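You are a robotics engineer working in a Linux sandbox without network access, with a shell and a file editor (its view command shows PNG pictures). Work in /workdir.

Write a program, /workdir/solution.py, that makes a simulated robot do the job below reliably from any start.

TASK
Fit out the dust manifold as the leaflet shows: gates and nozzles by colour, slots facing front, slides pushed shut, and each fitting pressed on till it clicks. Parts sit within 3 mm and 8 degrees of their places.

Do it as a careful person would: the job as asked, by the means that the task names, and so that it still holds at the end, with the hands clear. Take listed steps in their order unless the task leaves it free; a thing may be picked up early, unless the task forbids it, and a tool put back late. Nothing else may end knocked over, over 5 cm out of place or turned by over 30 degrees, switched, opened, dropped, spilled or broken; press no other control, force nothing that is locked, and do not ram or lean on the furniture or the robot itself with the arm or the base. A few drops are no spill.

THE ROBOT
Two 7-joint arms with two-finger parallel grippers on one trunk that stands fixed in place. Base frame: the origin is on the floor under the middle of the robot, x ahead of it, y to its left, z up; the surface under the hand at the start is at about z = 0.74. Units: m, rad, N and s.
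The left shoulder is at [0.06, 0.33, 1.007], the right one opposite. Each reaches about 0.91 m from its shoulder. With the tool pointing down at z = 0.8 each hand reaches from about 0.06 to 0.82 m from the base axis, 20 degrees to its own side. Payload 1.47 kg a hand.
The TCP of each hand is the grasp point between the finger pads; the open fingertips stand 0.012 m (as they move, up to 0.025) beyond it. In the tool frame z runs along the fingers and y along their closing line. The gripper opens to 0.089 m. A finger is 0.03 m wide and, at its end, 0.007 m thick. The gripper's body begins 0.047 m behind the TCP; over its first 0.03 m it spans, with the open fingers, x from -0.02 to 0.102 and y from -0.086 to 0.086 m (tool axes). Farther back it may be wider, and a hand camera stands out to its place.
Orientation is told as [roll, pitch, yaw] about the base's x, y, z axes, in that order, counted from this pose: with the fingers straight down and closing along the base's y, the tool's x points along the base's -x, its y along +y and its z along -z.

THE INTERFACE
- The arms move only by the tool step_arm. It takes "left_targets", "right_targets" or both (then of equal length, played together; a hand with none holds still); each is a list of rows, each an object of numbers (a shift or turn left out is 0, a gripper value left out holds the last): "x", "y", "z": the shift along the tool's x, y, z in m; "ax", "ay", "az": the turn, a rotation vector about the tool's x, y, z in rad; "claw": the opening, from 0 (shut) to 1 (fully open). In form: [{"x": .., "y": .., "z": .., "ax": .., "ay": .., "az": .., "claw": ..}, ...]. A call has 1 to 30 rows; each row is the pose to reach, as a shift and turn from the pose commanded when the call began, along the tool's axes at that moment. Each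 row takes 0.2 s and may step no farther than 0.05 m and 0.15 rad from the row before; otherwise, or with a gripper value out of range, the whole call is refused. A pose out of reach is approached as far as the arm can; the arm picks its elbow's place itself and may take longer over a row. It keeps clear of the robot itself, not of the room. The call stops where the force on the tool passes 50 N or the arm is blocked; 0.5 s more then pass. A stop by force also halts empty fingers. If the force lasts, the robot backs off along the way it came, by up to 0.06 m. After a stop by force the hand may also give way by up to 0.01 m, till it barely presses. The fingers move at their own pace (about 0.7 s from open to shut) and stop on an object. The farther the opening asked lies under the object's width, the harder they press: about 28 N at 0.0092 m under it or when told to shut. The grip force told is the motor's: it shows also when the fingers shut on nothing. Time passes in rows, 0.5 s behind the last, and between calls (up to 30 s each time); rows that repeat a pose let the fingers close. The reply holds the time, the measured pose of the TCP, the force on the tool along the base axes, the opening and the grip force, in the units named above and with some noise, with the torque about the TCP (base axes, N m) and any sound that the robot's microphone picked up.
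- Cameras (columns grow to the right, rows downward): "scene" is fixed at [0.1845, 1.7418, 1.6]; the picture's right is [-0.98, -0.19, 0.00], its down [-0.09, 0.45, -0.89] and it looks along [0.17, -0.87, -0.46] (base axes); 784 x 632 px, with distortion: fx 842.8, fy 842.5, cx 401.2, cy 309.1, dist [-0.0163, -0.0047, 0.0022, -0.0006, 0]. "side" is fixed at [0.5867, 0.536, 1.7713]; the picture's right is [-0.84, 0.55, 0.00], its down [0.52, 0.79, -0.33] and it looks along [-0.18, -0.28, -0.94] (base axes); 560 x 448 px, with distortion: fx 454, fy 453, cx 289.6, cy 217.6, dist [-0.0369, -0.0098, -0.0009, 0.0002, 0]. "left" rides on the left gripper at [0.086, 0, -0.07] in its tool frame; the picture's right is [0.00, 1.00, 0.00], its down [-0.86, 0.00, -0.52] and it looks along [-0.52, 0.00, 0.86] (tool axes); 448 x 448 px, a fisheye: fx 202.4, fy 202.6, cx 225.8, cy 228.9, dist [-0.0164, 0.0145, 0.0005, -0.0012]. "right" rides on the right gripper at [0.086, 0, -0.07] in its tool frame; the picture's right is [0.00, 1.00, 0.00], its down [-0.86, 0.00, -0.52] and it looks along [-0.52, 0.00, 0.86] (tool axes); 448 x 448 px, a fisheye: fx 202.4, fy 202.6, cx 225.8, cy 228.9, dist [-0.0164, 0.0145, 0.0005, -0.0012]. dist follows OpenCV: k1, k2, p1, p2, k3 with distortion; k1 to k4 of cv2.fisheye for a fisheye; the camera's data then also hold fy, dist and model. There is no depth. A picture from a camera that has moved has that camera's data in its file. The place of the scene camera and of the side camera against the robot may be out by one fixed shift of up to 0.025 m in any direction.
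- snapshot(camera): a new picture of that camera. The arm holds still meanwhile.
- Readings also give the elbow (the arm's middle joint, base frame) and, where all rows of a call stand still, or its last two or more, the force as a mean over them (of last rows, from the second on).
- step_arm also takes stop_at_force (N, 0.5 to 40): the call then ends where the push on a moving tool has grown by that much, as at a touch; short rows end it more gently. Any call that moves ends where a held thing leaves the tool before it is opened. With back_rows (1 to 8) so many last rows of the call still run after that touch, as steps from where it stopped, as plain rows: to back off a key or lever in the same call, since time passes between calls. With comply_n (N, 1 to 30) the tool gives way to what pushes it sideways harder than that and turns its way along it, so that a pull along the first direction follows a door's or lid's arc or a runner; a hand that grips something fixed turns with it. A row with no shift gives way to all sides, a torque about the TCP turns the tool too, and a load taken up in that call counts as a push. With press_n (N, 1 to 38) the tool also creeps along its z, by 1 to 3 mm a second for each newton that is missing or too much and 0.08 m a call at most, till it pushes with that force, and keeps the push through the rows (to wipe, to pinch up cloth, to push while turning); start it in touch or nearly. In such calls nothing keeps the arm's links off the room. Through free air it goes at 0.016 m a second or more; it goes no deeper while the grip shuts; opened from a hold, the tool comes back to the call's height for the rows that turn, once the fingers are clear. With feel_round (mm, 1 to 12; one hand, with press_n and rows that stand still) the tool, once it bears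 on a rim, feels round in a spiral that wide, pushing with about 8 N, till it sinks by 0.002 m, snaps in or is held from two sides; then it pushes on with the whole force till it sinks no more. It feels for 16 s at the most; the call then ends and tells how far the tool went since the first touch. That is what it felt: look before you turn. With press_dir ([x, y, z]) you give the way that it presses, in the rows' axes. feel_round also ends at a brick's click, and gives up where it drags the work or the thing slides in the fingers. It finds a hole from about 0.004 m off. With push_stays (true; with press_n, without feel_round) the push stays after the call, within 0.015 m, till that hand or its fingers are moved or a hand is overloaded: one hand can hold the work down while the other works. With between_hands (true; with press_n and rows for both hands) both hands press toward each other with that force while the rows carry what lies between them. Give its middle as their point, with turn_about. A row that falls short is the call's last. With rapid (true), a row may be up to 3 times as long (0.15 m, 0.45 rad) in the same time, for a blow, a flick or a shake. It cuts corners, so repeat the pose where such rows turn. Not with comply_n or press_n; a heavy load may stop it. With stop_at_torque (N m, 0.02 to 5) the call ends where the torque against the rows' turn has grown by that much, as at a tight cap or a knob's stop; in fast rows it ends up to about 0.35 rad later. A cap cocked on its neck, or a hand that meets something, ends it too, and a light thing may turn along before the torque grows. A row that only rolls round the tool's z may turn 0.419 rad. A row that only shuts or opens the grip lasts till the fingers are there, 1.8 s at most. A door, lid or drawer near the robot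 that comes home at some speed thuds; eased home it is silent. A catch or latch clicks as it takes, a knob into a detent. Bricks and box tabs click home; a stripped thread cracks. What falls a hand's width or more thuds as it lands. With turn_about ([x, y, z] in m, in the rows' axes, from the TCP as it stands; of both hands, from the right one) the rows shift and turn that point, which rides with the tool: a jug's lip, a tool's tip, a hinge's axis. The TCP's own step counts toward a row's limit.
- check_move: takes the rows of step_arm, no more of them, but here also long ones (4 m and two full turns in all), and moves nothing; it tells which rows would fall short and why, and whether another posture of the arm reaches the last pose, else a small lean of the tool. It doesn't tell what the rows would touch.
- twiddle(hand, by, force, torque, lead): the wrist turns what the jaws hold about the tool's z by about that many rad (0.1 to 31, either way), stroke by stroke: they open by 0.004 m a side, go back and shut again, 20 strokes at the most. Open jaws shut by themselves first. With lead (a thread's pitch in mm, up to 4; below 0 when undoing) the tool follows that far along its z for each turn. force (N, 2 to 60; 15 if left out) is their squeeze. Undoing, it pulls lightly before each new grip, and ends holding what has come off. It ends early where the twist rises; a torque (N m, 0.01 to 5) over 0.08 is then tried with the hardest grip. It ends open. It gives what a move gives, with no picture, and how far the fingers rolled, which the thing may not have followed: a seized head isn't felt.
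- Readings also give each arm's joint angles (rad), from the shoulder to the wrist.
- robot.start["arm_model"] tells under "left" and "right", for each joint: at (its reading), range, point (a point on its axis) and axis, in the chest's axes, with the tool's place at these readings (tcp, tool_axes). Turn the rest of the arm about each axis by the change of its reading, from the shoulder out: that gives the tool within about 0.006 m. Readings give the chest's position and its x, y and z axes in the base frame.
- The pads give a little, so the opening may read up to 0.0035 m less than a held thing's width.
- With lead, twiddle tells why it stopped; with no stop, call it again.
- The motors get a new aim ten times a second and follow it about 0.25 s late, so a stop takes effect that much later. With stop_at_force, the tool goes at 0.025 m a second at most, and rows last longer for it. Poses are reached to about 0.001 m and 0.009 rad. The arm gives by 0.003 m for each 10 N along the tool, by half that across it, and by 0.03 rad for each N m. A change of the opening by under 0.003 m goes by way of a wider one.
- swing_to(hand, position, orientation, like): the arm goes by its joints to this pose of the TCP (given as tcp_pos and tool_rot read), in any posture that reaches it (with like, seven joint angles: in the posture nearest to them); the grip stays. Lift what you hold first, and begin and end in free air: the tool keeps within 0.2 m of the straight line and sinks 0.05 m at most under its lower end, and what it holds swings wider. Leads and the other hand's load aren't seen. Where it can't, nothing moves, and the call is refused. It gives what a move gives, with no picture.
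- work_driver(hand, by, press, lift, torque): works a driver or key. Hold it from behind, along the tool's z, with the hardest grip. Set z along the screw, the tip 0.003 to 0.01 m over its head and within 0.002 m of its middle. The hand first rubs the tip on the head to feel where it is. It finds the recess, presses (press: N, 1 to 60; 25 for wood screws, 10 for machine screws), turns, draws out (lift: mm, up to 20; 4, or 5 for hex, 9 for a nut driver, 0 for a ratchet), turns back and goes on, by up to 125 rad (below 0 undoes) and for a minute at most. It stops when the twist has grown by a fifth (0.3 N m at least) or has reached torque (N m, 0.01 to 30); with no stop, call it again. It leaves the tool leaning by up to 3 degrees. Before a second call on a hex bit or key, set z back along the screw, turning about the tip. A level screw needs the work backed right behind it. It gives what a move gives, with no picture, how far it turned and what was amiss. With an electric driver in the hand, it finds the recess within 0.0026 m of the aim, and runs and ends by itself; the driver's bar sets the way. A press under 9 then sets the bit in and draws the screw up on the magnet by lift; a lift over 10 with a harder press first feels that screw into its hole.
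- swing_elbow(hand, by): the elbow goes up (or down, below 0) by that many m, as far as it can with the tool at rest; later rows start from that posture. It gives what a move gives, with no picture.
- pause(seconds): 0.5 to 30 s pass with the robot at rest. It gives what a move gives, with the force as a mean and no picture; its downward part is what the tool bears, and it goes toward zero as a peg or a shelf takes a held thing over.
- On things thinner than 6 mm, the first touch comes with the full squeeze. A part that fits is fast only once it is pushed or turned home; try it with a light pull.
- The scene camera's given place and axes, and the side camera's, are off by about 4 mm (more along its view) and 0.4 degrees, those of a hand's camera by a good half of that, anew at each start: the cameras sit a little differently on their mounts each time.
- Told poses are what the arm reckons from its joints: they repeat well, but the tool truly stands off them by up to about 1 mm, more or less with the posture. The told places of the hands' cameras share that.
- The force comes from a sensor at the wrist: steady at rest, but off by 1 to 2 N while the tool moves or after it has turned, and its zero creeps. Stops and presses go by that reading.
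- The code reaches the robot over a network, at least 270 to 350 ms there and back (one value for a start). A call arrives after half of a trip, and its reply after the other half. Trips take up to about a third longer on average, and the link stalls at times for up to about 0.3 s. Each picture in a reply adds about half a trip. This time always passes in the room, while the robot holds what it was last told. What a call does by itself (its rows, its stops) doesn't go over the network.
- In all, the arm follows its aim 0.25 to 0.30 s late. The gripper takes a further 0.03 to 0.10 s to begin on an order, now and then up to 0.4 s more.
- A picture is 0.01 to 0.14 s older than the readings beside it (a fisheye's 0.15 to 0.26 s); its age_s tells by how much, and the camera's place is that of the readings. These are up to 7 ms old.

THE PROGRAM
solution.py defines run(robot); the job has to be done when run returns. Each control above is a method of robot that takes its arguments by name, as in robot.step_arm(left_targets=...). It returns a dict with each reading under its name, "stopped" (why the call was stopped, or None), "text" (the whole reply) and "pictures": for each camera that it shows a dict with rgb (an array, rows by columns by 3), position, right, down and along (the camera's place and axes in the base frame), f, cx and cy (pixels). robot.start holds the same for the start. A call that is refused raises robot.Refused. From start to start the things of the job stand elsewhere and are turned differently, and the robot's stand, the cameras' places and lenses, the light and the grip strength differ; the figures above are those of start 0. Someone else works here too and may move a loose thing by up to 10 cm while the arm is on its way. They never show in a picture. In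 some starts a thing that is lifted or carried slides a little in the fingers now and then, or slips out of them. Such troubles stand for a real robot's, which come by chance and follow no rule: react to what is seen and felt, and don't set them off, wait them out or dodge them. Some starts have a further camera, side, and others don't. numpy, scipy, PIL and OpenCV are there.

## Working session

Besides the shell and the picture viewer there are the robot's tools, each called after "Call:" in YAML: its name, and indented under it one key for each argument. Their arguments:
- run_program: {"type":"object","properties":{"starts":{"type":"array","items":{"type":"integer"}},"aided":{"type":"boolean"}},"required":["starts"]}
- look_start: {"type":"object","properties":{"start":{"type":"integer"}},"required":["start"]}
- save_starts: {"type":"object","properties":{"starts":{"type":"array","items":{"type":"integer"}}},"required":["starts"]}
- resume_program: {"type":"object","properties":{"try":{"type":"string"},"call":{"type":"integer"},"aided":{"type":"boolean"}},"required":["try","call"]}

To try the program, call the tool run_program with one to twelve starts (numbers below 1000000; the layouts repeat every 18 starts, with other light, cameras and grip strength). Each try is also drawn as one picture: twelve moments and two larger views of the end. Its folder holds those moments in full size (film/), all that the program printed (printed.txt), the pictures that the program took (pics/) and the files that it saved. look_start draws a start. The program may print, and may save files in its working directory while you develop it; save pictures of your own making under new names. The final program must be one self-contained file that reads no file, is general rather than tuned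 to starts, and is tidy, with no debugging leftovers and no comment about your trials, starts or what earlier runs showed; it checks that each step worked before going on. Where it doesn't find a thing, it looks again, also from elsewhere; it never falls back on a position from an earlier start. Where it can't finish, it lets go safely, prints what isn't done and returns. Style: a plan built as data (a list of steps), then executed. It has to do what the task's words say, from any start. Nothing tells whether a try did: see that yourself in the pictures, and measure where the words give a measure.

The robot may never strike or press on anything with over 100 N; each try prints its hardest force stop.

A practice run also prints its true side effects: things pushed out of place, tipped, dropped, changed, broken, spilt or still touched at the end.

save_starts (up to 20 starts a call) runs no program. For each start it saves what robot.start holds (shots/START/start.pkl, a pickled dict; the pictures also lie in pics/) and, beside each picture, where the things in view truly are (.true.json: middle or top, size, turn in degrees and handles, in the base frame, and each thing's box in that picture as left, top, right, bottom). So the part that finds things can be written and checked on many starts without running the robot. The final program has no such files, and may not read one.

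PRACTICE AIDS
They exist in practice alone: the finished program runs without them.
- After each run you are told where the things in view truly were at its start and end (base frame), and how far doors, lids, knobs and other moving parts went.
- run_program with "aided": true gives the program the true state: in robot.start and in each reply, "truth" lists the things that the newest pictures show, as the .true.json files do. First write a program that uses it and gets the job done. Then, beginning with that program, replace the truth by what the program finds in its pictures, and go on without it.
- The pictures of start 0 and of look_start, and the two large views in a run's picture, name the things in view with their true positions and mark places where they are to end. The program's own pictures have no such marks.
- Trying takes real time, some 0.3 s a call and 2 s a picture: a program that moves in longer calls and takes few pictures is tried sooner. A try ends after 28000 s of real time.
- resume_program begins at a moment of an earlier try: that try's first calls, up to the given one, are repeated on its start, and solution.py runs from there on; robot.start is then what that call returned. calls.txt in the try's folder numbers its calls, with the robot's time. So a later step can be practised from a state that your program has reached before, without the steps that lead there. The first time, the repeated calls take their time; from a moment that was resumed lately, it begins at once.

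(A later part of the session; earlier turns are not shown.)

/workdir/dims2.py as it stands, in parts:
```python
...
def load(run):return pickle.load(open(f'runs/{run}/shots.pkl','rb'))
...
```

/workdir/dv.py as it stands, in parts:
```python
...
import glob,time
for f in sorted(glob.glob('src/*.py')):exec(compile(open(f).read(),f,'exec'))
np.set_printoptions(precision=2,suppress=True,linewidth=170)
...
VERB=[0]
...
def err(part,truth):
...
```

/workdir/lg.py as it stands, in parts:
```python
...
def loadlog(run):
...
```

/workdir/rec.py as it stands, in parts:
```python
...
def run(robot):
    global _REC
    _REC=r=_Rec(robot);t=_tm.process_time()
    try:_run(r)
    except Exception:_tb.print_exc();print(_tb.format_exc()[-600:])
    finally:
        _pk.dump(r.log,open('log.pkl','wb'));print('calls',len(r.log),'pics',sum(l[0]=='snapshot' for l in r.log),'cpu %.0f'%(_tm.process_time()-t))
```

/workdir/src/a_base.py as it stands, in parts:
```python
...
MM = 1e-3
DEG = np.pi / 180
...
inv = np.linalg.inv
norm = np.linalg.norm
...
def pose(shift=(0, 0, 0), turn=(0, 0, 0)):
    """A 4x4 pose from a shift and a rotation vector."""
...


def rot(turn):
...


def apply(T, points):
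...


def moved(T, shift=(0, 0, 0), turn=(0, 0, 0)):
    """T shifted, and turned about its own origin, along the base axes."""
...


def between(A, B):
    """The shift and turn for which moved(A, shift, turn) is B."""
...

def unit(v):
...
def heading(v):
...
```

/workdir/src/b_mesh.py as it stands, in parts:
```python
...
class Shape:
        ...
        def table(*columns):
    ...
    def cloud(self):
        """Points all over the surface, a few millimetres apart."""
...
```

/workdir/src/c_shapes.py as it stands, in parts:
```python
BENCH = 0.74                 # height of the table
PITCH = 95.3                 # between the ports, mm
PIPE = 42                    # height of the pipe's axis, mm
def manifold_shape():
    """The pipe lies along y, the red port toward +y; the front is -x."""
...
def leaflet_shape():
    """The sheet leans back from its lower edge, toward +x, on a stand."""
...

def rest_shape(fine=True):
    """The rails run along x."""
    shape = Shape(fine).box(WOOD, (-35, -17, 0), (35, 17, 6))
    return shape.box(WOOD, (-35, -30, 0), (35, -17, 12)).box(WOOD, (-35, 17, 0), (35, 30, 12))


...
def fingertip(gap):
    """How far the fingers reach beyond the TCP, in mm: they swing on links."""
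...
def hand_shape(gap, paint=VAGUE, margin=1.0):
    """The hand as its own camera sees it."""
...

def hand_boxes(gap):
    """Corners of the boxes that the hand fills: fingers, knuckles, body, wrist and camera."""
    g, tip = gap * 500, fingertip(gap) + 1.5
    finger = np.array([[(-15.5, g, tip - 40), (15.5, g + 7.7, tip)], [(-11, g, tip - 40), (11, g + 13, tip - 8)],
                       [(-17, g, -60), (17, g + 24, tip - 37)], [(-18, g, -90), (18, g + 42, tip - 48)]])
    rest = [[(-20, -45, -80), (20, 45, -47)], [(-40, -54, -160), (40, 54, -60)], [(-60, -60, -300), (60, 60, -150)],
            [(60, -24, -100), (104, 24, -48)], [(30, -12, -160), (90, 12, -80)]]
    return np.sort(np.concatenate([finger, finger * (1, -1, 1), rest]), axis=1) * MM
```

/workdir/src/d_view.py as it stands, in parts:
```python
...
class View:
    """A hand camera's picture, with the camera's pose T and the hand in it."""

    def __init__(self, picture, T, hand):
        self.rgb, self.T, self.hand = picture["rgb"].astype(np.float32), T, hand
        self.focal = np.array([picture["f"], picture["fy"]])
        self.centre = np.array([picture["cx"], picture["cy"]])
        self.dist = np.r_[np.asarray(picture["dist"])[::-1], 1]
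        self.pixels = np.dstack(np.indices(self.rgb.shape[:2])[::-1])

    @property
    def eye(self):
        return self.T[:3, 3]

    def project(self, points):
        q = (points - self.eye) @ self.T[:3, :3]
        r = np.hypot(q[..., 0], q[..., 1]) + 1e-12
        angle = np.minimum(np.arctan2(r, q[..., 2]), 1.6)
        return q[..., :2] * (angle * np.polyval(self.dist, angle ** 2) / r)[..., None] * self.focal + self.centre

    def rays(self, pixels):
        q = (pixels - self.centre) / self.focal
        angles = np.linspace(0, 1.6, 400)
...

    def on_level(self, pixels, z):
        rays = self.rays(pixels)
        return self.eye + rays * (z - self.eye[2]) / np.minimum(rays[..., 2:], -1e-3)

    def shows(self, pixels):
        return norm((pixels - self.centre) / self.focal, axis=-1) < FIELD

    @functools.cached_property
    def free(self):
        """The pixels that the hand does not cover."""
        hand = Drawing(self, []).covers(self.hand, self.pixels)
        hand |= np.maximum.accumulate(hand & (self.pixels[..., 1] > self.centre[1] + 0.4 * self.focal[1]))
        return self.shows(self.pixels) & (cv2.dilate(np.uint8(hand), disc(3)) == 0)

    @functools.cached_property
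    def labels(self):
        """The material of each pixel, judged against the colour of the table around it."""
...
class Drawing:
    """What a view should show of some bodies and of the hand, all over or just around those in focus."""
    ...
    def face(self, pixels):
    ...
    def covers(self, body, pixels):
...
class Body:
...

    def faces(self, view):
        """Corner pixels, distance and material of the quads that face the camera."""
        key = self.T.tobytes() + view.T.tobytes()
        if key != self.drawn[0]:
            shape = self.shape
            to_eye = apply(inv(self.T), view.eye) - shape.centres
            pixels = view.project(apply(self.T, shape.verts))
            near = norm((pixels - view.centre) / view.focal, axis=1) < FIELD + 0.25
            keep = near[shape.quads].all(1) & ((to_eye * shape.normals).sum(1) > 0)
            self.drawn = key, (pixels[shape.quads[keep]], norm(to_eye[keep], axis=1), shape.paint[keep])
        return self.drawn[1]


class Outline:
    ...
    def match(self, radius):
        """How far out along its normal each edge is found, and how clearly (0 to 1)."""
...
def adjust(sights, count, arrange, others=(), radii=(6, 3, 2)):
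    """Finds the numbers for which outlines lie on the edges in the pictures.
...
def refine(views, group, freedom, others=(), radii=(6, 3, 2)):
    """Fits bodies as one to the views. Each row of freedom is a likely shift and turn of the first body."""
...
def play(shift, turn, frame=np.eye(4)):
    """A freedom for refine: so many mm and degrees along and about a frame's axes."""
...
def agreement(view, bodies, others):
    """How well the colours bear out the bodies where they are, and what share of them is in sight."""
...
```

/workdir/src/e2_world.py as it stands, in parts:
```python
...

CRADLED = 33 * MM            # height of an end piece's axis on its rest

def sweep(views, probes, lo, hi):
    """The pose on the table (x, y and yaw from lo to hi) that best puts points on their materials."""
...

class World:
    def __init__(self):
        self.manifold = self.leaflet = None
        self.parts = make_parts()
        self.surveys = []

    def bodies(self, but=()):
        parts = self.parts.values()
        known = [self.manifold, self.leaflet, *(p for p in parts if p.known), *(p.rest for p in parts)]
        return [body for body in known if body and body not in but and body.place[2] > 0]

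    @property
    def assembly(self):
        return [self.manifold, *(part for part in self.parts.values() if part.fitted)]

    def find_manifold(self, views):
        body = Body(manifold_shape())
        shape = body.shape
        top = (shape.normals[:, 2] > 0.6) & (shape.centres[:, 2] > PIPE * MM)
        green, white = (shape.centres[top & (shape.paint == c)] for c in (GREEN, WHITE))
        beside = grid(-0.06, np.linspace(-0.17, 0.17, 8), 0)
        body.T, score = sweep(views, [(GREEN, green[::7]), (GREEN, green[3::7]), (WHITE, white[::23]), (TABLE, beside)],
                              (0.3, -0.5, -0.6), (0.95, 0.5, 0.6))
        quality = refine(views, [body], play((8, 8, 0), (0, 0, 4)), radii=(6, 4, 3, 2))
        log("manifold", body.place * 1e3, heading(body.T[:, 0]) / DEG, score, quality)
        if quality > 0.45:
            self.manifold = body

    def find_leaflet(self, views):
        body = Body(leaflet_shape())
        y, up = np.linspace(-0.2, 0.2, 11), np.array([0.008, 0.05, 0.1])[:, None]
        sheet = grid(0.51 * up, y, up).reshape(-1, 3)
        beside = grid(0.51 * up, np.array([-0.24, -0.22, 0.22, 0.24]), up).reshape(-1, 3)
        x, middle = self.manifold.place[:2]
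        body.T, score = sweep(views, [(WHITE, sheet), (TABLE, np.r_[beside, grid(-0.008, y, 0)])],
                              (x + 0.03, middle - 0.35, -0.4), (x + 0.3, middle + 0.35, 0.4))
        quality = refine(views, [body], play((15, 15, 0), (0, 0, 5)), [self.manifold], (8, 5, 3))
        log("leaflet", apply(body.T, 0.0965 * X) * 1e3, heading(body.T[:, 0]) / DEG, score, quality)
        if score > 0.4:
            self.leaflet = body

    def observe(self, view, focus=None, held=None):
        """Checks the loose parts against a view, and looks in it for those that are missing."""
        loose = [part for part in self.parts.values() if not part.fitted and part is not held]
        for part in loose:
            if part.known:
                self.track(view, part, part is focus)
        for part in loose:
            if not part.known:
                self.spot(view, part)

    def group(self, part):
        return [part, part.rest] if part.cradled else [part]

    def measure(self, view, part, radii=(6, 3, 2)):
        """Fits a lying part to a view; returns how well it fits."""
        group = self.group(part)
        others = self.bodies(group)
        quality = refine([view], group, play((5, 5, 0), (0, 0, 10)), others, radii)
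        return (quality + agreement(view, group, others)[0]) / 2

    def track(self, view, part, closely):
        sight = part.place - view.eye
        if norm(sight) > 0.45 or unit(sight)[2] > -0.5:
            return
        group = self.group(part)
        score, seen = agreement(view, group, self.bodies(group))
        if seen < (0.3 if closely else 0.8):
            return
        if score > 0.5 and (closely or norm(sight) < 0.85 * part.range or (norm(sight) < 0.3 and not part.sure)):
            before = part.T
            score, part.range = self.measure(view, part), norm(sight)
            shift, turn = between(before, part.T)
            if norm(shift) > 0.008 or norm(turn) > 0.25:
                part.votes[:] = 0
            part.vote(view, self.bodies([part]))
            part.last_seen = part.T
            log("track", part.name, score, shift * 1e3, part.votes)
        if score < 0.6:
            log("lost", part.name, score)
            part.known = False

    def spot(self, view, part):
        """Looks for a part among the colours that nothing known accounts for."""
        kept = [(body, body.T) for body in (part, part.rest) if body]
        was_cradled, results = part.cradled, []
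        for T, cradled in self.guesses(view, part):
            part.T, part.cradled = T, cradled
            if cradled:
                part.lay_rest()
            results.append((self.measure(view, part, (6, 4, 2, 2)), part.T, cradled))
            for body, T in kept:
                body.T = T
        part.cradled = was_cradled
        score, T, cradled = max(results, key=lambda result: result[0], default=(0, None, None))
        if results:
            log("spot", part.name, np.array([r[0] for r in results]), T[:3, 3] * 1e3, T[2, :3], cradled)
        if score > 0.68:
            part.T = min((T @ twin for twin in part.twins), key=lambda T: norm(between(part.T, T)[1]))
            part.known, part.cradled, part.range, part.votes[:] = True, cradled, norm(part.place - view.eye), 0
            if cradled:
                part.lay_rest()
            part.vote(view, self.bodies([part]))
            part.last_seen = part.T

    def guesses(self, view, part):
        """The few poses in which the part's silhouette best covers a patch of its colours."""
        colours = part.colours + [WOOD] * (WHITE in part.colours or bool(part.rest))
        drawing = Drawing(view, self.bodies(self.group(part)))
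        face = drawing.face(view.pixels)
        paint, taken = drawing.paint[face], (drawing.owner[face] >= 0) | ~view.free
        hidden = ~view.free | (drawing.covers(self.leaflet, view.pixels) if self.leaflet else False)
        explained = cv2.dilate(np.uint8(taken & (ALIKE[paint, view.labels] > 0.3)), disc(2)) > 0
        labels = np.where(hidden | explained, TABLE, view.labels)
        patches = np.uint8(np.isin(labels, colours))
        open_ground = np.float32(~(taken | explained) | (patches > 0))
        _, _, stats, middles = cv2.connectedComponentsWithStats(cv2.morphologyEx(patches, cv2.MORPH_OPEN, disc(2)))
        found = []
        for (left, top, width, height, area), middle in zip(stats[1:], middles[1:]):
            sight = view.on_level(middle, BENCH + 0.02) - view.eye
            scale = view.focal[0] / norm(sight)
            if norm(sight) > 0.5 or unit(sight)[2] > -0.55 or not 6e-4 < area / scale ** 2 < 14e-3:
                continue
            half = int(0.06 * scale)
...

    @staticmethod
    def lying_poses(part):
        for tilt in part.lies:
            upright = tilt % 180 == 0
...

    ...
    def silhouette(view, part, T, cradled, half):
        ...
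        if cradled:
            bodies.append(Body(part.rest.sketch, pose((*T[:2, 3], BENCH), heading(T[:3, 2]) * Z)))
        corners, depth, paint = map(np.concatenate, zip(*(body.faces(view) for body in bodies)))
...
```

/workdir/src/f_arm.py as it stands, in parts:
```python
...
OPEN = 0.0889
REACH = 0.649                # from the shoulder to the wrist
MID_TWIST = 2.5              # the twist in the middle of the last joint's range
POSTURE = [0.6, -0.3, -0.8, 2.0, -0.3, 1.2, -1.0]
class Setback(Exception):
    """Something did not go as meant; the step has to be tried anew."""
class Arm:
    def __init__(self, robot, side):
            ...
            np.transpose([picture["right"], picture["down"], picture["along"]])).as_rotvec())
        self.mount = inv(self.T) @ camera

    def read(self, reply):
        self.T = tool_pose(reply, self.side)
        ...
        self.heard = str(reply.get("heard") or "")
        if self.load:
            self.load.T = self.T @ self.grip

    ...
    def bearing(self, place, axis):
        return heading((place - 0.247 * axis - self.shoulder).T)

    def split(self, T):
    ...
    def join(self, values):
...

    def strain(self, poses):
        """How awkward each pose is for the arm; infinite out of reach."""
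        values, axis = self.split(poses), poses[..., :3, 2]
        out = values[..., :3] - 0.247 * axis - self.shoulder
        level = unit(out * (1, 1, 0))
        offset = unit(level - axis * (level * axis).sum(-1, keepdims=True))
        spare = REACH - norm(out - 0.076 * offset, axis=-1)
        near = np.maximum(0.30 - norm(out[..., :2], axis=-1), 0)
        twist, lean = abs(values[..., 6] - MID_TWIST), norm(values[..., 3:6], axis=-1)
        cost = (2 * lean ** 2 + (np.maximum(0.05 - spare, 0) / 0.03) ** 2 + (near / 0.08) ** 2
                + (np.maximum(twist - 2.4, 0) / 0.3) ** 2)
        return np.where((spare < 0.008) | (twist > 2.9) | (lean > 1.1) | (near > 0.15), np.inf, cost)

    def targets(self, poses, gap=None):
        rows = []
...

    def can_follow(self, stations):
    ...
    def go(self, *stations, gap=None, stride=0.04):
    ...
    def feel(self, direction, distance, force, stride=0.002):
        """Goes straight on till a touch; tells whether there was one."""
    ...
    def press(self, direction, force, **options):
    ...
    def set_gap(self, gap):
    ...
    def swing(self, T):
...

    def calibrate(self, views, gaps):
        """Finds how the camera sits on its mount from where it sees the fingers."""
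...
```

View /workdir/v/a.png

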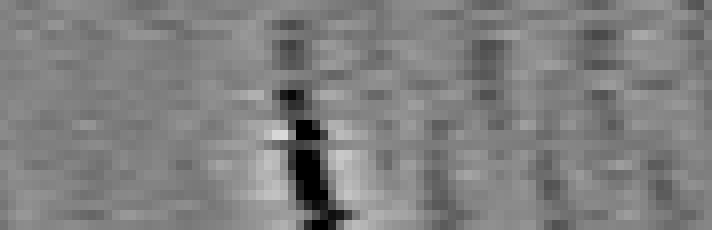

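```bash
cd /workdir && cat > src/e1_parts.py <<'E'
# ---------------------------------------------------------------- parts

def clearance(points, T, boxes):
    """The distance from boxes in the frame T to the nearest of the points, 0.03 at most."""
    lo, hi = boxes[:, :1], boxes[:, 1:]
    points = (points - T[:3, 3]) @ T[:3, :3]
    points = points[((points > lo.min(0) - 0.03) & (points < hi.max(0) + 0.03)).all(1)]
    gaps = np.maximum(np.maximum(lo - points, points - hi), 0)
    return np.sqrt(np.einsum("ijk,ijk->ij", gaps, gaps).min(initial=0.03 ** 2))


def headroom(poses, boxes):
    """The height of the boxes' lowest corner over the table, for each pose."""
    up = poses[..., None, 2, :3]
    return np.minimum(up * boxes[:, 0], up * boxes[:, 1]).sum(-1).min(-1) + poses[..., 2, 3] - BENCH


class Part(Body):
    """A loose part, with what is known of it."""

    lies = [0 * Y]               # turns (degrees) in which it can lie, the usual one first
    spins = np.array([rot(k * 15 * DEG * Z) for k in range(24)])     # turns that make no difference
    twins = [np.eye(4)]          # turns that keep its outline but not its use
    holds = []                   # closing axis, width (mm), point between the pads (mm), and a cost
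    way = -Z                     # along which it goes on
    depth = 18 * MM              # how far it goes on
    short = 0                    # how far before its seat the fingers let go
    standoff = (-0.05, 0, 0.033)     # from its seat to where the camera sees both it and the seat
    rest = None                  # the cradle that it may lie on

    def __init__(self, name, make, base, seat):
        super().__init__(make(), seat)
        self.name, self.sketch, self.base, self.seat = name, make(fine=False), base, seat
        self.colours = [c for c in np.unique(self.shape.paint) if c < VAGUE]
        self.known = self.fitted = self.cradled = self.handled = False
        self.range = np.inf      # from how near it was last measured
        self.votes = np.zeros(len(self.twins))
        self.width = 0           # between the fingers

    @property
    def goal(self):
        return self.base.T @ self.seat

    @functools.cached_property
    def grasps(self):
        """Tool poses in the part's frame, their widths and their costs."""
        found = []
        for (axis, width, point, cost), side, tilt, across, inset in itertools.product(
                self.holds, (1, -1), range(0, 360, 10), (0, -9, 9), (12, 8, 5)):
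            G = (pose(np.multiply(point, MM), tilt * DEG * axis) @ rot((heading(side * axis) - 90 * DEG) * Z)
                 @ DOWN @ pose((across * MM, 0, (inset - fingertip(width * MM)) * MM)))
            if clearance(self.shape.cloud[::2], G, hand_boxes((width + 8) * MM)) > 3 * MM:
                found.append((G, width * MM, cost + self.blind(G) + abs(across) / 30 + (12 - inset) ** 2 / 100))
        return [np.array(column) for column in zip(*found)]

    def blind(self, G):
        """The cost of a grasp from which the hand's camera cannot guide the part."""
        return 0

    def clarity(self, eye):
        """From 0 to 1: how well the mark that tells it from its twins shows from eye (its frame, mm)."""
        return 0

    def mark(self, eye, brightness):
        """Above 0 where the mark is there, below 0 where it is not."""
        return 0

    def vote(self, view, others):
        """Weighs the twins by a view, and turns to the likeliest."""
        drawing = Drawing(view, [self, *others], [self])

        def brightness(points):
            """Mean log brightness along each row of points, as far as they are in sight."""
            pixels = view.project(apply(T, points * MM))
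            seen = (view.shows(pixels) & drawing.covers(self, pixels)).mean(0) > 0.7
            value = np.log(cv2.remap(view.rgb.sum(2), pixels.astype(np.float32), None, cv2.INTER_LINEAR) + 6)
            return value[:, seen].mean(1) if seen.mean() > 0.5 else np.full(len(points), np.nan)

        for k, twin in enumerate(self.twins):
            T = self.T @ twin
            eye = apply(inv(T), view.eye) / MM
            if self.clarity(eye) > 0:
                self.votes[k] += self.clarity(eye) * np.clip(np.nan_to_num(self.mark(eye, brightness)), -1, 1)
        best = self.votes.argmax()
        self.T, self.votes = self.T @ self.twins[best], np.roll(self.votes, -best)

    @property
    def likely_twins(self):
        return [twin for twin, votes in zip(self.twins, self.votes) if votes > self.votes[0] - 0.7]


class Gate(Part):
    lies = [0 * Y, 66 * Y, 90 * Y]
    spins = np.array([np.eye(4)])
    twins = [rot(k * 90 * DEG * Z) for k in range(4)]
    holds = [(Y, 56, (0, 0, 0), 0), (X, 58, (0, 0, 0), 0.3)]

    def __init__(self, name, colour, manifold, y):
        super().__init__(name, functools.partial(gate_shape, colour), manifold, pose((0, y * MM, 99 * MM)))

    def clarity(self, eye):
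        eye = eye + 29 * X
        slot_in_pixels = -808 * eye[0] / norm(eye[::2]) / norm(eye)
        return np.clip((slot_in_pixels - 1.5) / 0.6, 0, 1)

    def mark(self, eye, brightness):
        """The slot is a narrow dark line across the face."""
        row = brightness(grid(-29, np.linspace(-18, 18, 19), np.linspace(-7, 7, 29)[:, None] * np.sign(eye[2])))
        foot, below, line, above = (row[i:i + 6] for i in (1, 6, 12, 19))
        return ((np.minimum(below, above) - line - np.maximum(foot - below, 0)).max() - 0.08) / 0.06


class Slide(Part):
    lies = [0 * Y, -90 * Y, -159 * Y, 90 * X, -90 * X]
    spins = np.array([np.eye(4)])
    holds = [(Y, 44, (-27.5, 0, 1.5), 0), (X, 6, (-26.5, 0, 6), 3),
             (X, 6, (-26.5, 14, 5), 3), (X, 6, (-26.5, -14, 5), 3)]
    way, depth, short, standoff = X, 53 * MM, 19 * MM, (-0.068, 0, 0)

    def __init__(self, name, gate):
        super().__init__(name, slide_shape, gate, pose((-5.5 * MM, 0, 9.5 * MM)))

    def blind(self, G):
        return 2.5 * (G[0, 0] > 0.01)


class Nozzle(Part):
    def __init__(self, name, colour, gate, neck, height):
        top = height / 2
        super().__init__(name, functools.partial(nozzle_shape, colour, neck, top), gate, pose((7 + top) * MM * Z))
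        self.lies = [0 * Y, (90 + np.arctan2(24 - neck, height - 21.5) / DEG) * Y, 180 * Y]
        self.holds = [(Y, 48, (0, 0, 14 - top), 0), (Y, 2 * neck, (0, 0, top - 8), 1.2)]


class EndPiece(Part):
    lies = [90 * Y, 0 * Y]
    twins = [np.eye(4), rot(np.pi * X)]
    depth, standoff = 22 * MM, (0, 0, 0.075)

    def __init__(self, name, make, manifold, y):
        seat = pose((0, y * MM, PIPE * MM), np.sign(y) * 90 * DEG * Z) @ rot(90 * DEG * Y)
        super().__init__(name, make, manifold, seat)
        self.standoff = (0, np.sign(y) * 0.015, 0.072)
        self.rest = Body(rest_shape())

    @staticmethod
    def rest_under(T):
        return pose((*T[:2, 3], BENCH), heading(T[:3, 2]) * Z)


class Cap(EndPiece):
    holds = [(Y, 54, (0, 0, 6), 0), (Y, 54, (0, 0, -4), 0.3)]

    def clarity(self, eye):
        return np.clip((abs(unit(eye)[2]) - 0.15) / 0.15, 0, 1)

    def mark(self, eye, brightness):
        """The mouth is much darker than the side; the closed end is not."""
        end, row, angles = np.sign(eye[2]), np.linspace(-10, 10, 7), heading(eye) + np.linspace(-0.7, 0.7, 7)
        side = brightness(grid(26 * np.cos(angles), 26 * np.sin(angles), row[:, None]))
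        return end * (0.85 - side.mean() + brightness(grid(row, row[:, None], 14 * end)).mean()) / 0.4


class Cuff(EndPiece):
    holds = [(Y, 54, (0, 0, 3), 0), (Y, 54, (0, 0, -12), 0.3), (Y, 54, (0, 0, 12), 0.3)]

    def clarity(self, eye):
        return np.clip((0.55 - abs(unit(eye)[2] - 0.15)) / 0.3, 0, 1) * (norm(eye) < 260)

    def mark(self, eye, brightness):
        """A dark seam runs round it where the socket ends, short of the middle."""
        angles = heading(eye) + np.linspace(-0.7, 0.7, 31)
        row = brightness(grid(25.5 * np.cos(angles), 25.5 * np.sin(angles), np.linspace(-14, 14, 57)[:, None]))
        dip = gaussian_filter1d(row, 5, mode="nearest") - row
        return (dip[18:25].max() - dip[32:39].max()) / 0.05


def make_parts(manifold):
    parts = [Cap("end cap", cap_shape, manifold, 164.3), Cuff("hose cuff", cuff_shape, manifold, -176)]
    for name, colour, y, neck, height in (("red", RED, PITCH, 14, 58), ("yellow", YELLOW, 0, 17, 54),
                                          ("blue", BLUE, -PITCH, 19, 50)):
        gate = Gate(f"{name} gate", colour, manifold, y)
        parts += [gate, Slide(f"{name} gate's slide", gate), Nozzle(f"{name} nozzle", colour, gate, neck, height)]
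    return {part.name: part for part in parts}


E
sed -i 's/    depth, standoff = 22 \* MM, (0, 0, 0.075)/    depth = 22 * MM/' src/e1_parts.py
python - <<'E'
s=open('src/a_base.py').read()
s=s.replace('''DOWN = ''','''def grid(x, y, z):
    return np.stack(np.broadcast_arrays(x, y, z), -1)


def backed(T, distance):
    """A tool pose drawn back along its fingers."""
    return T @ pose(-distance * Z)


DOWN = ''')
open('src/a_base.py','w').write(s)
s=open('src/c_shapes.py').read()
s=s.replace('def hand_boxes','@functools.lru_cache(64)\ndef hand_boxes').replace('def rest_shape','@functools.lru_cache\ndef rest_shape')
open('src/c_shapes.py','w').write(s)
s=open('src/e2_world.py').read()
a=s.index('class World:');b=s.index('    def guesses(')
s=s[:a]+'''class World:
    """The bodies on the table. One that has never been found lies under the floor's level."""

    def __init__(self):
        self.manifold, self.leaflet = Body(manifold_shape()), Body(leaflet_shape())
        self.parts = make_parts(self.manifold)
        self.surveyed = None         # the manifold's pose by all survey pictures
        self.places = []             # where parts have been seen to lie

    def bodies(self, but=(), missing=False):
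        """All that has been found; on request also missing parts, where they last were."""
        parts = self.parts.values()
        bodies = [self.manifold, self.leaflet, *(p for p in parts if p.known or (missing and not p.handled)),
                  *(p.rest for p in parts if p.rest)]
        return [body for body in bodies if body not in but and body.found]

    def obstacles(self, but=()):
        return np.vstack([np.zeros((0, 3)), *(apply(b.T, b.shape.cloud) for b in self.bodies(but, missing=True))])

    def free_places(self, part):
        """A few places on the table with room to put a part down."""
        places = np.array([(a + b) / 2 for a, b in itertools.combinations_with_replacement(self.places, 2)])
        room = cKDTree(self.obstacles([part])[:, :2]).query(places)[0]
        order = np.argsort(0.15 * norm(places - np.mean(self.places, 0), axis=1) - np.minimum(room, 0.1))
        return places[order[:3]]

    # ---- fixed things

    def find_manifold(self, views):
        shape = self.manifold.shape
        top = (shape.normals[:, 2] > 0.6) & (shape.centres[:, 2] > PIPE * MM)
        green, white = (shape.centres[top & (shape.paint == c)] for c in (GREEN, WHITE))
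        probes = [(GREEN, green[::7]), (GREEN, green[3::7]), (WHITE, white[::23]),
                  (TABLE, grid(-0.06, np.linspace(-0.17, 0.17, 8), 0))]
        body = Body(shape, sweep(views, probes, (0.3, -0.5, -0.6), (0.95, 0.5, 0.6))[0])
        quality = refine(views, [body], play((8, 8, 0), (0, 0, 4)), radii=(6, 4, 3, 2))
        log("manifold", body.place * 1e3, heading(body.T[:, 0]) / DEG, quality)
        if quality > 0.42:
            self.surveyed = self.manifold.T = body.T

    def find_leaflet(self, views):
        y, up = np.linspace(-0.2, 0.2, 11), np.array([0.008, 0.05, 0.1])[:, None]
        sheet = grid(0.51 * up, y, up).reshape(-1, 3)
        beside = grid(0.51 * up, np.array([-0.24, -0.22, 0.22, 0.24]), up).reshape(-1, 3)
        x, middle = self.manifold.place[:2]
        T, score = sweep(views, [(WHITE, sheet), (TABLE, np.r_[beside, grid(-0.008, y, 0)])],
                         (x + 0.03, middle - 0.35, -0.5), (x + 0.3, middle + 0.35, 0.5))
        if score > 0.4:
            self.leaflet.T = T
            refine(views, [self.leaflet], play((15, 15, 0), (0, 0, 5)), [self.manifold], (8, 5, 3))
        log("leaflet", apply(self.leaflet.T, 0.0965 * X) * 1e3, heading(self.leaflet.T[:, 0]) / DEG, score)

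    def sight_manifold(self, view):
        """Shifts the manifold, with all that is on it, to where this view has it: arms err a little."""
        group = [self.manifold, *(part for part in self.parts.values() if part.fitted)]
        back = self.surveyed @ inv(self.manifold.T)
        for body in group:
            body.T = back @ body.T
        refine([view], group, play((0.8, 0.8, 0.4), (0.05, 0.05, 0.15)), self.bodies(group), (4, 2, 2))
        log(" manifold off", between(self.surveyed, self.manifold.T)[0] * 1e3)

    # ---- loose parts

    def observe(self, view, focus=None, held=None):
        """Checks the loose parts against a view, and looks in it for those that are missing."""
        loose = [part for part in self.parts.values() if not part.fitted and part is not held]
        for part in loose:
            if part.known:
                self.track(view, part, part is focus)
        missing = [part for part in loose if not part.known]
        while missing:
            finds = sorted(((*self.spot(view, part), part) for part in missing), key=lambda find: -find[0])
            missing, claimed = [], []
            for score, T, cradled, part in finds:
                if score < 0.68:
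                    break
                if any(norm(T[:3, 3] - place) < 0.04 for place in claimed):
                    missing.append(part)
                    continue
                log("found", part.name, score, T[:3, 3] * 1e3, T[2, :3], cradled)
                claimed.append(T[:3, 3])
                self.accept(view, part, T, cradled)
                if not part.handled:
                    self.places.append(part.place[:2])

    def accept(self, view, part, T, cradled):
        T = min((T @ twin for twin in part.twins), key=lambda option: norm(between(part.T, option)[1]))
        shift, turn = between(part.T, T)
        if norm(shift) > 0.008 or norm(turn) > 0.25:
            part.votes[:] = 0
        part.T, part.known, part.cradled, part.range = T, True, cradled, norm(T[:3, 3] - view.eye)
        if cradled:
            part.rest.T = part.rest_under(T)
        part.vote(view, self.bodies([part]))

    def judge(self, view, part, T, freedom, cradled=False, radii=(6, 4, 2, 2)):
        """Fits a part to a view from the pose T on; returns how well it then fits, and the pose."""
        group = [Body(part.shape, T)] + ([Body(part.rest.shape, part.rest_under(T))] if cradled else [])
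        others = self.bodies([part, part.rest] if cradled else [part])
        quality = refine([view], group, freedom, others, radii)
        return (quality + agreement(view, group, others)[0]) / 2, group[0].T

    def track(self, view, part, closely):
        sight = part.place - view.eye
        if norm(sight) > 0.45 or unit(sight)[2] > -0.5:
            return
        group = [part, part.rest] if part.cradled else [part]
        score, seen = agreement(view, group, self.bodies(group))
        if seen < (0.2 if closely else 0.8):
            return
        unsure = len(part.likely_twins) > 1 and norm(sight) < 0.3
        if score < 0.5:
            part.known = False
        elif closely or unsure or norm(sight) < 0.8 * part.range:
            score, T = self.judge(view, part, part.T, ON_TABLE, part.cradled, (5, 3, 2))
            if closely:
                log(" see", part.name, score, between(part.T, T)[0] * 1e3, between(part.T, T)[1][2] / DEG)
            part.known = score > 0.72
            if part.known:
                self.accept(view, part, T, part.cradled)
        if not part.known:
            log("lost", part.name, score)

    def spot(self, view, part):
        """The score and pose of the part's best match, and whether it then lies on its rest."""
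        guesses = self.guesses(view, part)
        if part.found and agreement(view, [part], self.bodies([part]))[0] > 0.5:
            guesses.append((part.T, part.cradled))
        finds = [(0, part.T, False)]
        for T, cradled in guesses:
            score, T = self.judge(view, part, T, ON_TABLE, cradled)
            usual = cradled if part.rest else T[2, 2] > 0.99
            finds.append((score - (0 if usual else 0.03 if part.handled else 0.1), T, cradled))
        return max(finds, key=lambda find: find[0])

'''+s[b:]
s=s.replace('''    """The bodies on the table. One that has never been found lies under the floor's level."""

''','')
s=s.replace('self.bodies(self.group(part))','self.bodies([part, part.rest])').replace('if self.leaflet else','if self.leaflet.found else')
a=s.index('        for tilt in part.lies');b=s.index('    @staticmethod\n    def silh')
s=s[:a]+'''        for lie in part.lies:
            T = part.lying(lie)
            upright = abs(T[2, 2]) > 0.99
            period = 15 if upright and len(part.spins) > 1 else 360 // len(part.twins) if lie is part.lies[0] else 360
            for yaw in range(0, period, 15):
                yield moved(T, turn=yaw * DEG * Z), False
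                if part.rest and not upright:
                    yield moved(T, CRADLE * Z, yaw * DEG * Z), True

'''+s[b:]
s=s.replace('Body(part.rest.sketch, pose((*T[:2, 3], BENCH), heading(T[:3, 2]) * Z))','Body(rest_shape(fine=False), part.rest_under(T))')
s=s.replace('''CRADLED = 33 * MM            # height of an end piece's axis on its rest''','''CRADLE = 6 * MM              # how much higher an end piece lies on its rest
ON_TABLE = play((5, 5, 0), (0, 0, 10))''')
open('src/e2_world.py','w').write(s)
s=open('src/e1_parts.py').read()
s=s.replace('''    @functools.cached_property
    def grasps''','''    def lying(self, lie):
        """Its pose on the table in one of its lies."""
        T = rot(lie * DEG)
        return moved(T, (BENCH - apply(T, self.shape.verts)[:, 2].min()) * Z)

    @functools.cached_property
    def grasps''')
open('src/e1_parts.py','w').write(s)
s=open('src/d_view.py').read()
s=s.replace('''    def faces(self''','''    @property
    def found(self):
        return self.place[2] > BENCH / 2

    def faces(self''')
open('src/d_view.py','w').write(s)
s=open('src/f_arm.py').read()
a=s.index('    def calibrate(')
s=s[:a].rstrip('\n')+'\n\n\n'
s=s.replace('''    def targets(''','''    def within_reach(self, T):
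        """The pose, leaned away from the shoulder as far as that is needed."""
        axis = unit(np.cross(T[:3, 3] - self.shoulder, Z))
        poses = np.array([moved(T, turn=lean * axis) for lean in np.arange(0, 0.8, 0.05)])
        return poses[np.minimum(self.spare(poses), 0.025).argmax()]

    def targets(''')
s=s.replace('''    def strain(self, poses):
        """How awkward each pose is for the arm; infinite out of reach."""
        values, axis = self.split(poses), poses[..., :3, 2]
        out = values[..., :3] - 0.247 * axis - self.shoulder
        level = unit(out * (1, 1, 0))
        offset = unit(level - axis * (level * axis).sum(-1, keepdims=True))
        spare = REACH - norm(out - 0.076 * offset, axis=-1)
        near = np.maximum(0.30 - norm(out[..., :2], axis=-1), 0)
''','''    def spare(self, poses):
        """How much farther the arm could stretch at each pose."""
        axis, out = poses[..., :3, 2], backed(poses, HAND)[..., :3, 3] - self.shoulder
        level = unit(out * (1, 1, 0))
        crank = unit(level - axis * (level * axis).sum(-1, keepdims=True))
        return REACH - norm(out - 0.076 * crank, axis=-1)

    def strain(self, poses):
        """How awkward each pose is for the arm, coming from where it is; infinite out of reach."""
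        values, spare = self.split(poses), self.spare(poses)
        near = np.maximum(0.30 - norm((backed(poses, HAND)[..., :3, 3] - self.shoulder)[..., :2], axis=-1), 0)
''').replace('''/ 0.3) ** 2)
''','''/ 0.3) ** 2 + 0.05 * abs(values[..., 6] - self.split(self.aim)[6]))
''').replace('place - 0.247 * axis','place - HAND * axis').replace('MID_TWIST = 2.5','HAND = 0.247                 # from the wrist to the TCP\nMID_TWIST = 2.5')
open('src/f_arm.py','w').write(s)
E
cat > src/g_job.py <<'E'
# ---------------------------------------------------------------- moving and looking

HOVER = 0.075                # how far back from a grasp the hand looks at it
SLACK = 0.012                # how much wider than a part the fingers open round it
SURVEY = [(0.55, -0.15), (0.55, 0.4), (0.62, 0.12), (0.66, 0.55), (0.66, -0.3),
          (0.42, 0.62), (0.4, 0.25), (0.4, -0.1), (0.45, -0.42)]


class Worker:
    """Two arms, of which one works while the other is parked."""

    def __init__(self, robot):
        self.robot, self.world = robot, World()
        self.arms = [Arm(robot, "right"), Arm(robot, "left")]
        self.arm = None

    def park(self):
        if self.arm:
            arm, twist = self.arm, self.arm.split(self.arm.aim)[6]
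            place = arm.shoulder + 0.38 * unit((arm.aim[:3, 3] - arm.shoulder) * (1, 1, 0))
            self.travel(arm, arm.join(np.r_[place[:2], BENCH + 0.29, 0, 0, 0, np.clip(twist, 0.3, 4.5)]))
            arm.swing(arm.parking)
            self.arm = None

    def travel(self, arm, goal, gap=None):
        """Takes the hand to a pose, over all that is in the way."""
        if arm is not self.arm:
            self.park()
            self.arm = arm
        points, boxes = self.world.obstacles([arm.load]), hand_boxes(round(max(arm.gap, gap or 0), 3))
        if arm.load:
            held = apply(arm.grip, arm.load.shape.cloud)
            boxes = np.concatenate([boxes, [[held.min(0), held.max(0)]]])
        for height in np.arange(0.075, 0.32, 0.02):
            up, over = (arm.within_reach(moved(T, rise * Z)) if (rise := height - headroom(T, boxes)) > 0 else T
                        for T in (arm.aim, goal))
            way = [up, *arm.way(up, over, 0.025, 0.25)]
            if all(headroom(T, boxes) > 0.06 and clearance(points, T, boxes) > 0.012 for T in way):
                arm.go(*(T for T in (up, over) if T is not arm.aim and T is not goal), goal, gap=gap)
                return
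        raise Setback("there is no clear way")

    def take_stand(self, options, gap=OPEN, room=0.015):
        """Takes an empty hand to the easiest of some poses, each given with an arm and a cost."""
        points = self.world.obstacles()
        options = [(arm, T, cost + arm.strain(T) + 0.4 * (arm is not self.arm)) for arm, T, cost in options]
        for arm, T, cost in sorted(options, key=lambda option: option[2]):
            if cost < np.inf and clearance(points, T, hand_boxes(gap)) > room and arm.can_follow([T]):
                self.travel(arm, T, gap)
                return T
        raise Setback("no hand can get there")

    def look_at(self, point, heights, out=0.0, cost=lambda eye: 0, arms=None):
        """A view of a point on the table from a hand above it, moved out toward its camera's side."""
        point, options = np.r_[point[:2], BENCH], []
        for arm, height, twist, lean in itertools.product(arms or self.arms, heights, np.arange(-0.1, 5.2, 0.25),
                                                          (0, 0.2, 0.4, 0.6)):
            turn = lean * unit(np.cross(point - arm.shoulder, Z))
            T = arm.join(np.r_[point, turn, twist]) @ pose((out, 0, -height))
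            if headroom(T, hand_boxes(OPEN)) > 0.07:
                options.append((arm, T, cost((T @ arm.mount)[:3, 3])))
        self.take_stand(options)
        return self.arm.view()

    def calibrate(self, views, with_manifold):
        """Finds how each camera sits on its mount, from where it sees the fingers and the manifold."""
        manifold, start = self.world.manifold, self.world.manifold.T
        fingers = {view: Body(hand_shape(OPEN, BLACK, 0), view.hand.T) for _, view in views}
        bare = {view: View(view.picture, view.T, fingers[view]) for _, view in views}
        mounts = [arm.mount for arm in self.arms]

        def arrange(x):
            for arm, mount, (shift, turn) in zip(self.arms, mounts, x[:12].reshape(2, 2, 3)):
                arm.mount = pose(3 * MM * shift, 0.3 * DEG * turn) @ mount
            manifold.T = moved(start, 3 * MM * x[12:15] * (1, 1, 0), DEG * x[14] * Z)
            for (arm, view), error in zip(views, x[15:].reshape(-1, 3)):
                bare[view].T = view.hand.T @ arm.mount
                view.T = moved(bare[view].T, 0.4 * MM * error)

        sights = [(bare[view], [fingers[view]]) for _, view in views]
        sights += [(view, [manifold]) for _, view in views if with_manifold]
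        quality = adjust(sights, 15 + 3 * len(views), arrange, radii=(4, 2, 2) if with_manifold else (12, 8, 5, 3, 2))
        self.world.surveyed = manifold.T
        log("mounts", *[np.r_[between(m, a.mount)[0] * 1e3, between(m, a.mount)[1] / DEG] for a, m in zip(self.arms, mounts)], manifold.place * 1e3, quality)
        if quality < 0.45:
            raise Setback("the hand cameras could not be calibrated")

    def survey(self):
        world, views = self.world, []
        self.park()
        for arm in self.arms[::-1]:
            arm.swing(arm.parking)
        for k, point in enumerate(SURVEY):
            view = self.look_at(point, [0.26], arms=self.arms[k:k + 1])
            views.append((self.arm, view))
            if k > 0:
                self.calibrate(views, with_manifold=False)
                world.find_manifold([view for _, view in views])
            if world.manifold.found:
                break
        else:
            raise Setback("the manifold is not in sight")
        world.find_leaflet([view for _, view in views])
        for arm in self.arms[::-1]:
            for side in (-X, unit(X + arm.sign * Y)):
                point = apply(world.manifold.T, 0.05 * arm.sign * Y)
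                views.append((arm, self.look_at(point, [0.16, 0.2], 0, lambda eye: -10 * (eye - point) @ side, [arm])))
        self.calibrate(views, with_manifold=True)
        world.find_leaflet([view for _, view in views])
        for _, view in views:
            world.observe(view)

    def find(self, part):
        """Looks until it is known where a part lies and which way round."""
        points = sorted(SURVEY, key=lambda point: norm(point - part.place[:2]))
        searches = [(point, [0.24]) for point in points]
        if part.found:
            searches = [(part.place, [0.21]), *searches[:2], (part.place, [0.14, 0.2]), *searches[2:]]
        for point, heights in searches:
            if not part.known:
                self.world.observe(self.look_at(point, heights))
        eyes = []

        def cost(eye):
            gain = sum(part.clarity(apply(inv(part.T @ twin), eye) / MM) for twin in part.likely_twins)
            return sum(2 * (norm(eye - other) < 0.06) for other in eyes) - gain

        while part.known and len(part.likely_twins) > 1 and len(eyes) < 5:
            view = self.look_at(part.place, [0.095, 0.13, 0.2], 0.085, cost)
            eyes.append(view.eye)
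            self.world.observe(view, part)
            log(" votes", part.votes)
        if not part.known:
            raise Setback(f"the {part.name} is not in sight")


# ---------------------------------------------------------------- handling

Handling = collections.namedtuple("Handling", "arm grasp width spin goal")


class Handler(Worker):
    def choose(self, part, grasps, starts, goals, goal_costs=0.0, arms=None):
        """The easiest way to hold a part at one of its starts and one of its goals, or None."""
        poses, widths, costs = grasps
        arms, points = arms or self.arms, self.world.obstacles([part])
        tools = [np.asarray(ends)[None] @ poses[:, None] for ends in (starts, goals)]
        efforts = []
        for tool, extra in zip(tools, (0, goal_costs)):
            flat = tool.reshape(-1, 4, 4)
            low = [headroom(T, hand_boxes(width)) < 2 * MM for T, width in zip(tool, widths)]
            strain = [np.maximum(arm.strain(flat), arm.strain(backed(flat, HOVER))) for arm in arms]
            efforts.append(np.where(low, np.inf, np.reshape(strain, (len(arms), *tool.shape[:2])) + extra))
        costs = costs + np.array([[0.4 * (arm is not self.arm)] for arm in arms])
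        least, checked = [effort.min(2) for effort in efforts], set()
        for _ in range(4000):
            total = costs + least[0] + least[1]
            a, g = np.unravel_index(total.argmin(), total.shape)
            if total[a, g] == np.inf:
                break
            picks = [effort[a, g].argmin() for effort in efforts]
            fresh = [end for end in (0, 1) if (end, g, picks[end]) not in checked]
            for end in fresh:
                checked.add((end, g, picks[end]))
                efforts[end][:, g, picks[end]] += self.crowding(points, tools[end][g, picks[end]], widths[g])
                least[end][:, g] = efforts[end][:, g].min(1)
            if fresh:
                continue
            stations = []
            for end in (0, 1):
                T = tools[end][g, picks[end]]
                stations += [backed(T, HOVER), T, backed(T, HOVER)]
                if not arms[a].can_follow(stations):
                    log(" cannot follow", arms[a].side, end, arms[a].split(T))
                    efforts[end][a][norm(tools[end] - T, axis=(2, 3)) < 0.3] = np.inf
                    least[end] = efforts[end].min(2)
                    break
            else:
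                log(" plan", arms[a].side, total[a, g], len(checked), *[arms[a].split(T)[[3, 4, 6]] for T in stations[1::3]], poses[g][:3, 3] * 1e3, widths[g] * 1e3)
                return Handling(arms[a], poses[g], widths[g], inv(part.T) @ starts[picks[0]], goals[picks[1]])
        return None

    @staticmethod
    def crowding(points, T, width):
        """The cost of how near the hand comes to things as it takes or leaves a part."""
        room = 0.03
        for back, gap in ((0, width + SLACK), (0, width), (0.03, width + SLACK), (HOVER, OPEN)):
            room = min(room, clearance(points, backed(T, back), hand_boxes(gap)) + 2 * MM * (gap == width))
            if room < 3 * MM:
                return np.inf
        return max(1 - room / 0.008, 0) ** 2 * 4

    def table_goals(self, part):
        """Poses to put a part down in, and their costs: the more like its seat the better."""
        goals, costs = [], []
        for place, lie, twin, yaw in itertools.product(self.world.free_places(part), part.lies, part.twins, range(24)):
            goals.append(moved(part.lying(lie), np.r_[place, 0], yaw * 15 * DEG * Z) @ twin)
            tilt = np.arccos(np.clip(goals[-1][2, 2], -1, 1)) - np.arccos(np.clip(part.goal[2, 2], -1, 1))
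            costs.append(8 * abs(tilt) - (goals[-1][:3, :3] @ part.way) @ (part.goal[:3, :3] @ part.way)
                         - isinstance(part, Gate) * goals[-1][:3, 0] @ part.goal[:3, 0])
        return np.array(goals), np.array(costs)

    def fetch(self, part):
        """Takes a part so that it can be fitted; returns the spin in which it is to go on its seat."""
        for _ in range(8):
            self.find(part)
            starts, release = part.T @ part.spins, part.goal @ pose(-part.short * part.way)
            direct = self.choose(part, part.grasps, starts, release @ part.spins)
            handling = direct or self.choose(part, part.grasps, starts, *self.table_goals(part))
            if not handling:
                raise Setback(f"no hand can take the {part.name}")
            if self.pick(part, handling):
                if direct:
                    return inv(release) @ direct.goal
                self.put_down(handling.goal)
        raise Setback(f"the {part.name} could not be taken")

    def pick(self, part, handling):
        """Takes a part, unless it turns out not to lie as planned."""
        arm, grasp, width, spin, _ = handling
        planned = part.T @ spin

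        def check():
            """The part's pose by a new picture, if it is much as planned."""
            self.world.observe(arm.view(), part)
            T = part.T @ spin
            if len(part.spins) > 1:
                T = T @ rot(between(T, planned)[1] @ T[:3, 2] * Z)
            shift, turn = between(planned, T)
            return T if part.known and norm(shift) < 0.006 and norm(turn) < 0.15 else None

        self.travel(arm, backed(planned @ grasp, HOVER), OPEN)
        if (planned := check()) is None:
            return False
        tool = planned @ grasp
        arm.go(backed(tool, 0.045), gap=width + SLACK, stride=0.015)
        arm.feel(tool[:3, 2], 0.045, 7, 0.005)
        if norm(between(arm.T, tool)[0]) > 0.004 or (planned := check()) is None:
            log("pick given up", arm.stopped)
            arm.go(backed(arm.aim, 0.05), stride=0.02)
            return False
        arm.set_gap(0)
        if abs(arm.gap - width + 0.5 * MM) > 2.5 * MM:
            log("gap", arm.gap * 1e3)
            self.let_go(max(width, arm.gap))
            part.known = False
            return False
        # The pads centre the part and square it; it keeps its place and its turn between them.
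        shift, turn = between(inv(grasp), inv(arm.T) @ planned)
        arm.grip = moved(inv(grasp), shift * (1, 0, 1), turn * Y)
        arm.load, part.width, part.handled, part.cradled = part, width, True, False
        arm.go(moved(arm.aim, 0.03 * Z), stride=0.015)
        return True

    def let_go(self, width):
        arm = self.arm
        arm.load = None
        arm.set_gap(width + SLACK)
        arm.go(backed(arm.aim, HOVER), stride=0.02)

    def sight_load(self, view):
        """Measures how the part sits in the fingers: it may have slid."""
        arm, part, judge = self.arm, self.arm.load, self.world.judge
        score, T = judge(view, part, part.T, play((0.4, 0.2, 0.4), (0.3, 0.5, 0.3), arm.T), radii=(3, 2))
        log(" held", score, *(v * k for v, k in zip(between(arm.grip, inv(arm.T) @ T), (1e3, 1 / DEG))))
        freedom, score = play((4, 0.3, 4), (0.5, 8, 0.5), arm.T), score + 0.04
        for drop, turn in itertools.product((0, 0.005, 0.01), (0, -0.2, 0.2)):
            if score < 0.8 or not drop + turn:
                pads = arm.T @ pose(0.01 * Z)
                start = moved(pads @ rot(turn * Y) @ inv(pads) @ part.T, -drop * Z)
                better, slid = judge(view, part, start, freedom)
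                log("   slid?", better, *(v * k for v, k in zip(between(arm.grip, inv(arm.T) @ slid), (1e3, 1 / DEG))))
                if better > score:
                    score, T = better, slid
        part.T, arm.grip = T, inv(arm.T) @ T

    def put_down(self, goal=None):
        """Sets the held part on the table, in the given pose or wherever it can be."""
        arm, part = self.arm, self.arm.load
        if goal is None:
            grasps = inv(arm.grip)[None], np.array([part.width]), np.zeros(1)
            handling = self.choose(part, grasps, [arm.parking @ arm.grip], *self.table_goals(part), [arm])
            if not handling:
                raise Setback(f"there is no place for the {part.name}")
            goal = handling.goal
        self.travel(arm, moved(goal, 0.06 * Z) @ inv(arm.grip))
        self.sight_load(arm.view())
        arm.go(moved(goal, 0.02 * Z) @ inv(arm.grip), stride=0.015)
        arm.feel(-Z, 0.025, 4)
        part.T, part.range = goal, np.inf
        self.let_go(part.width)

    def recover(self):
        """After a setback: empties the hand gently, and lets things come to rest."""
        arm = self.arm
        if not arm:
            return
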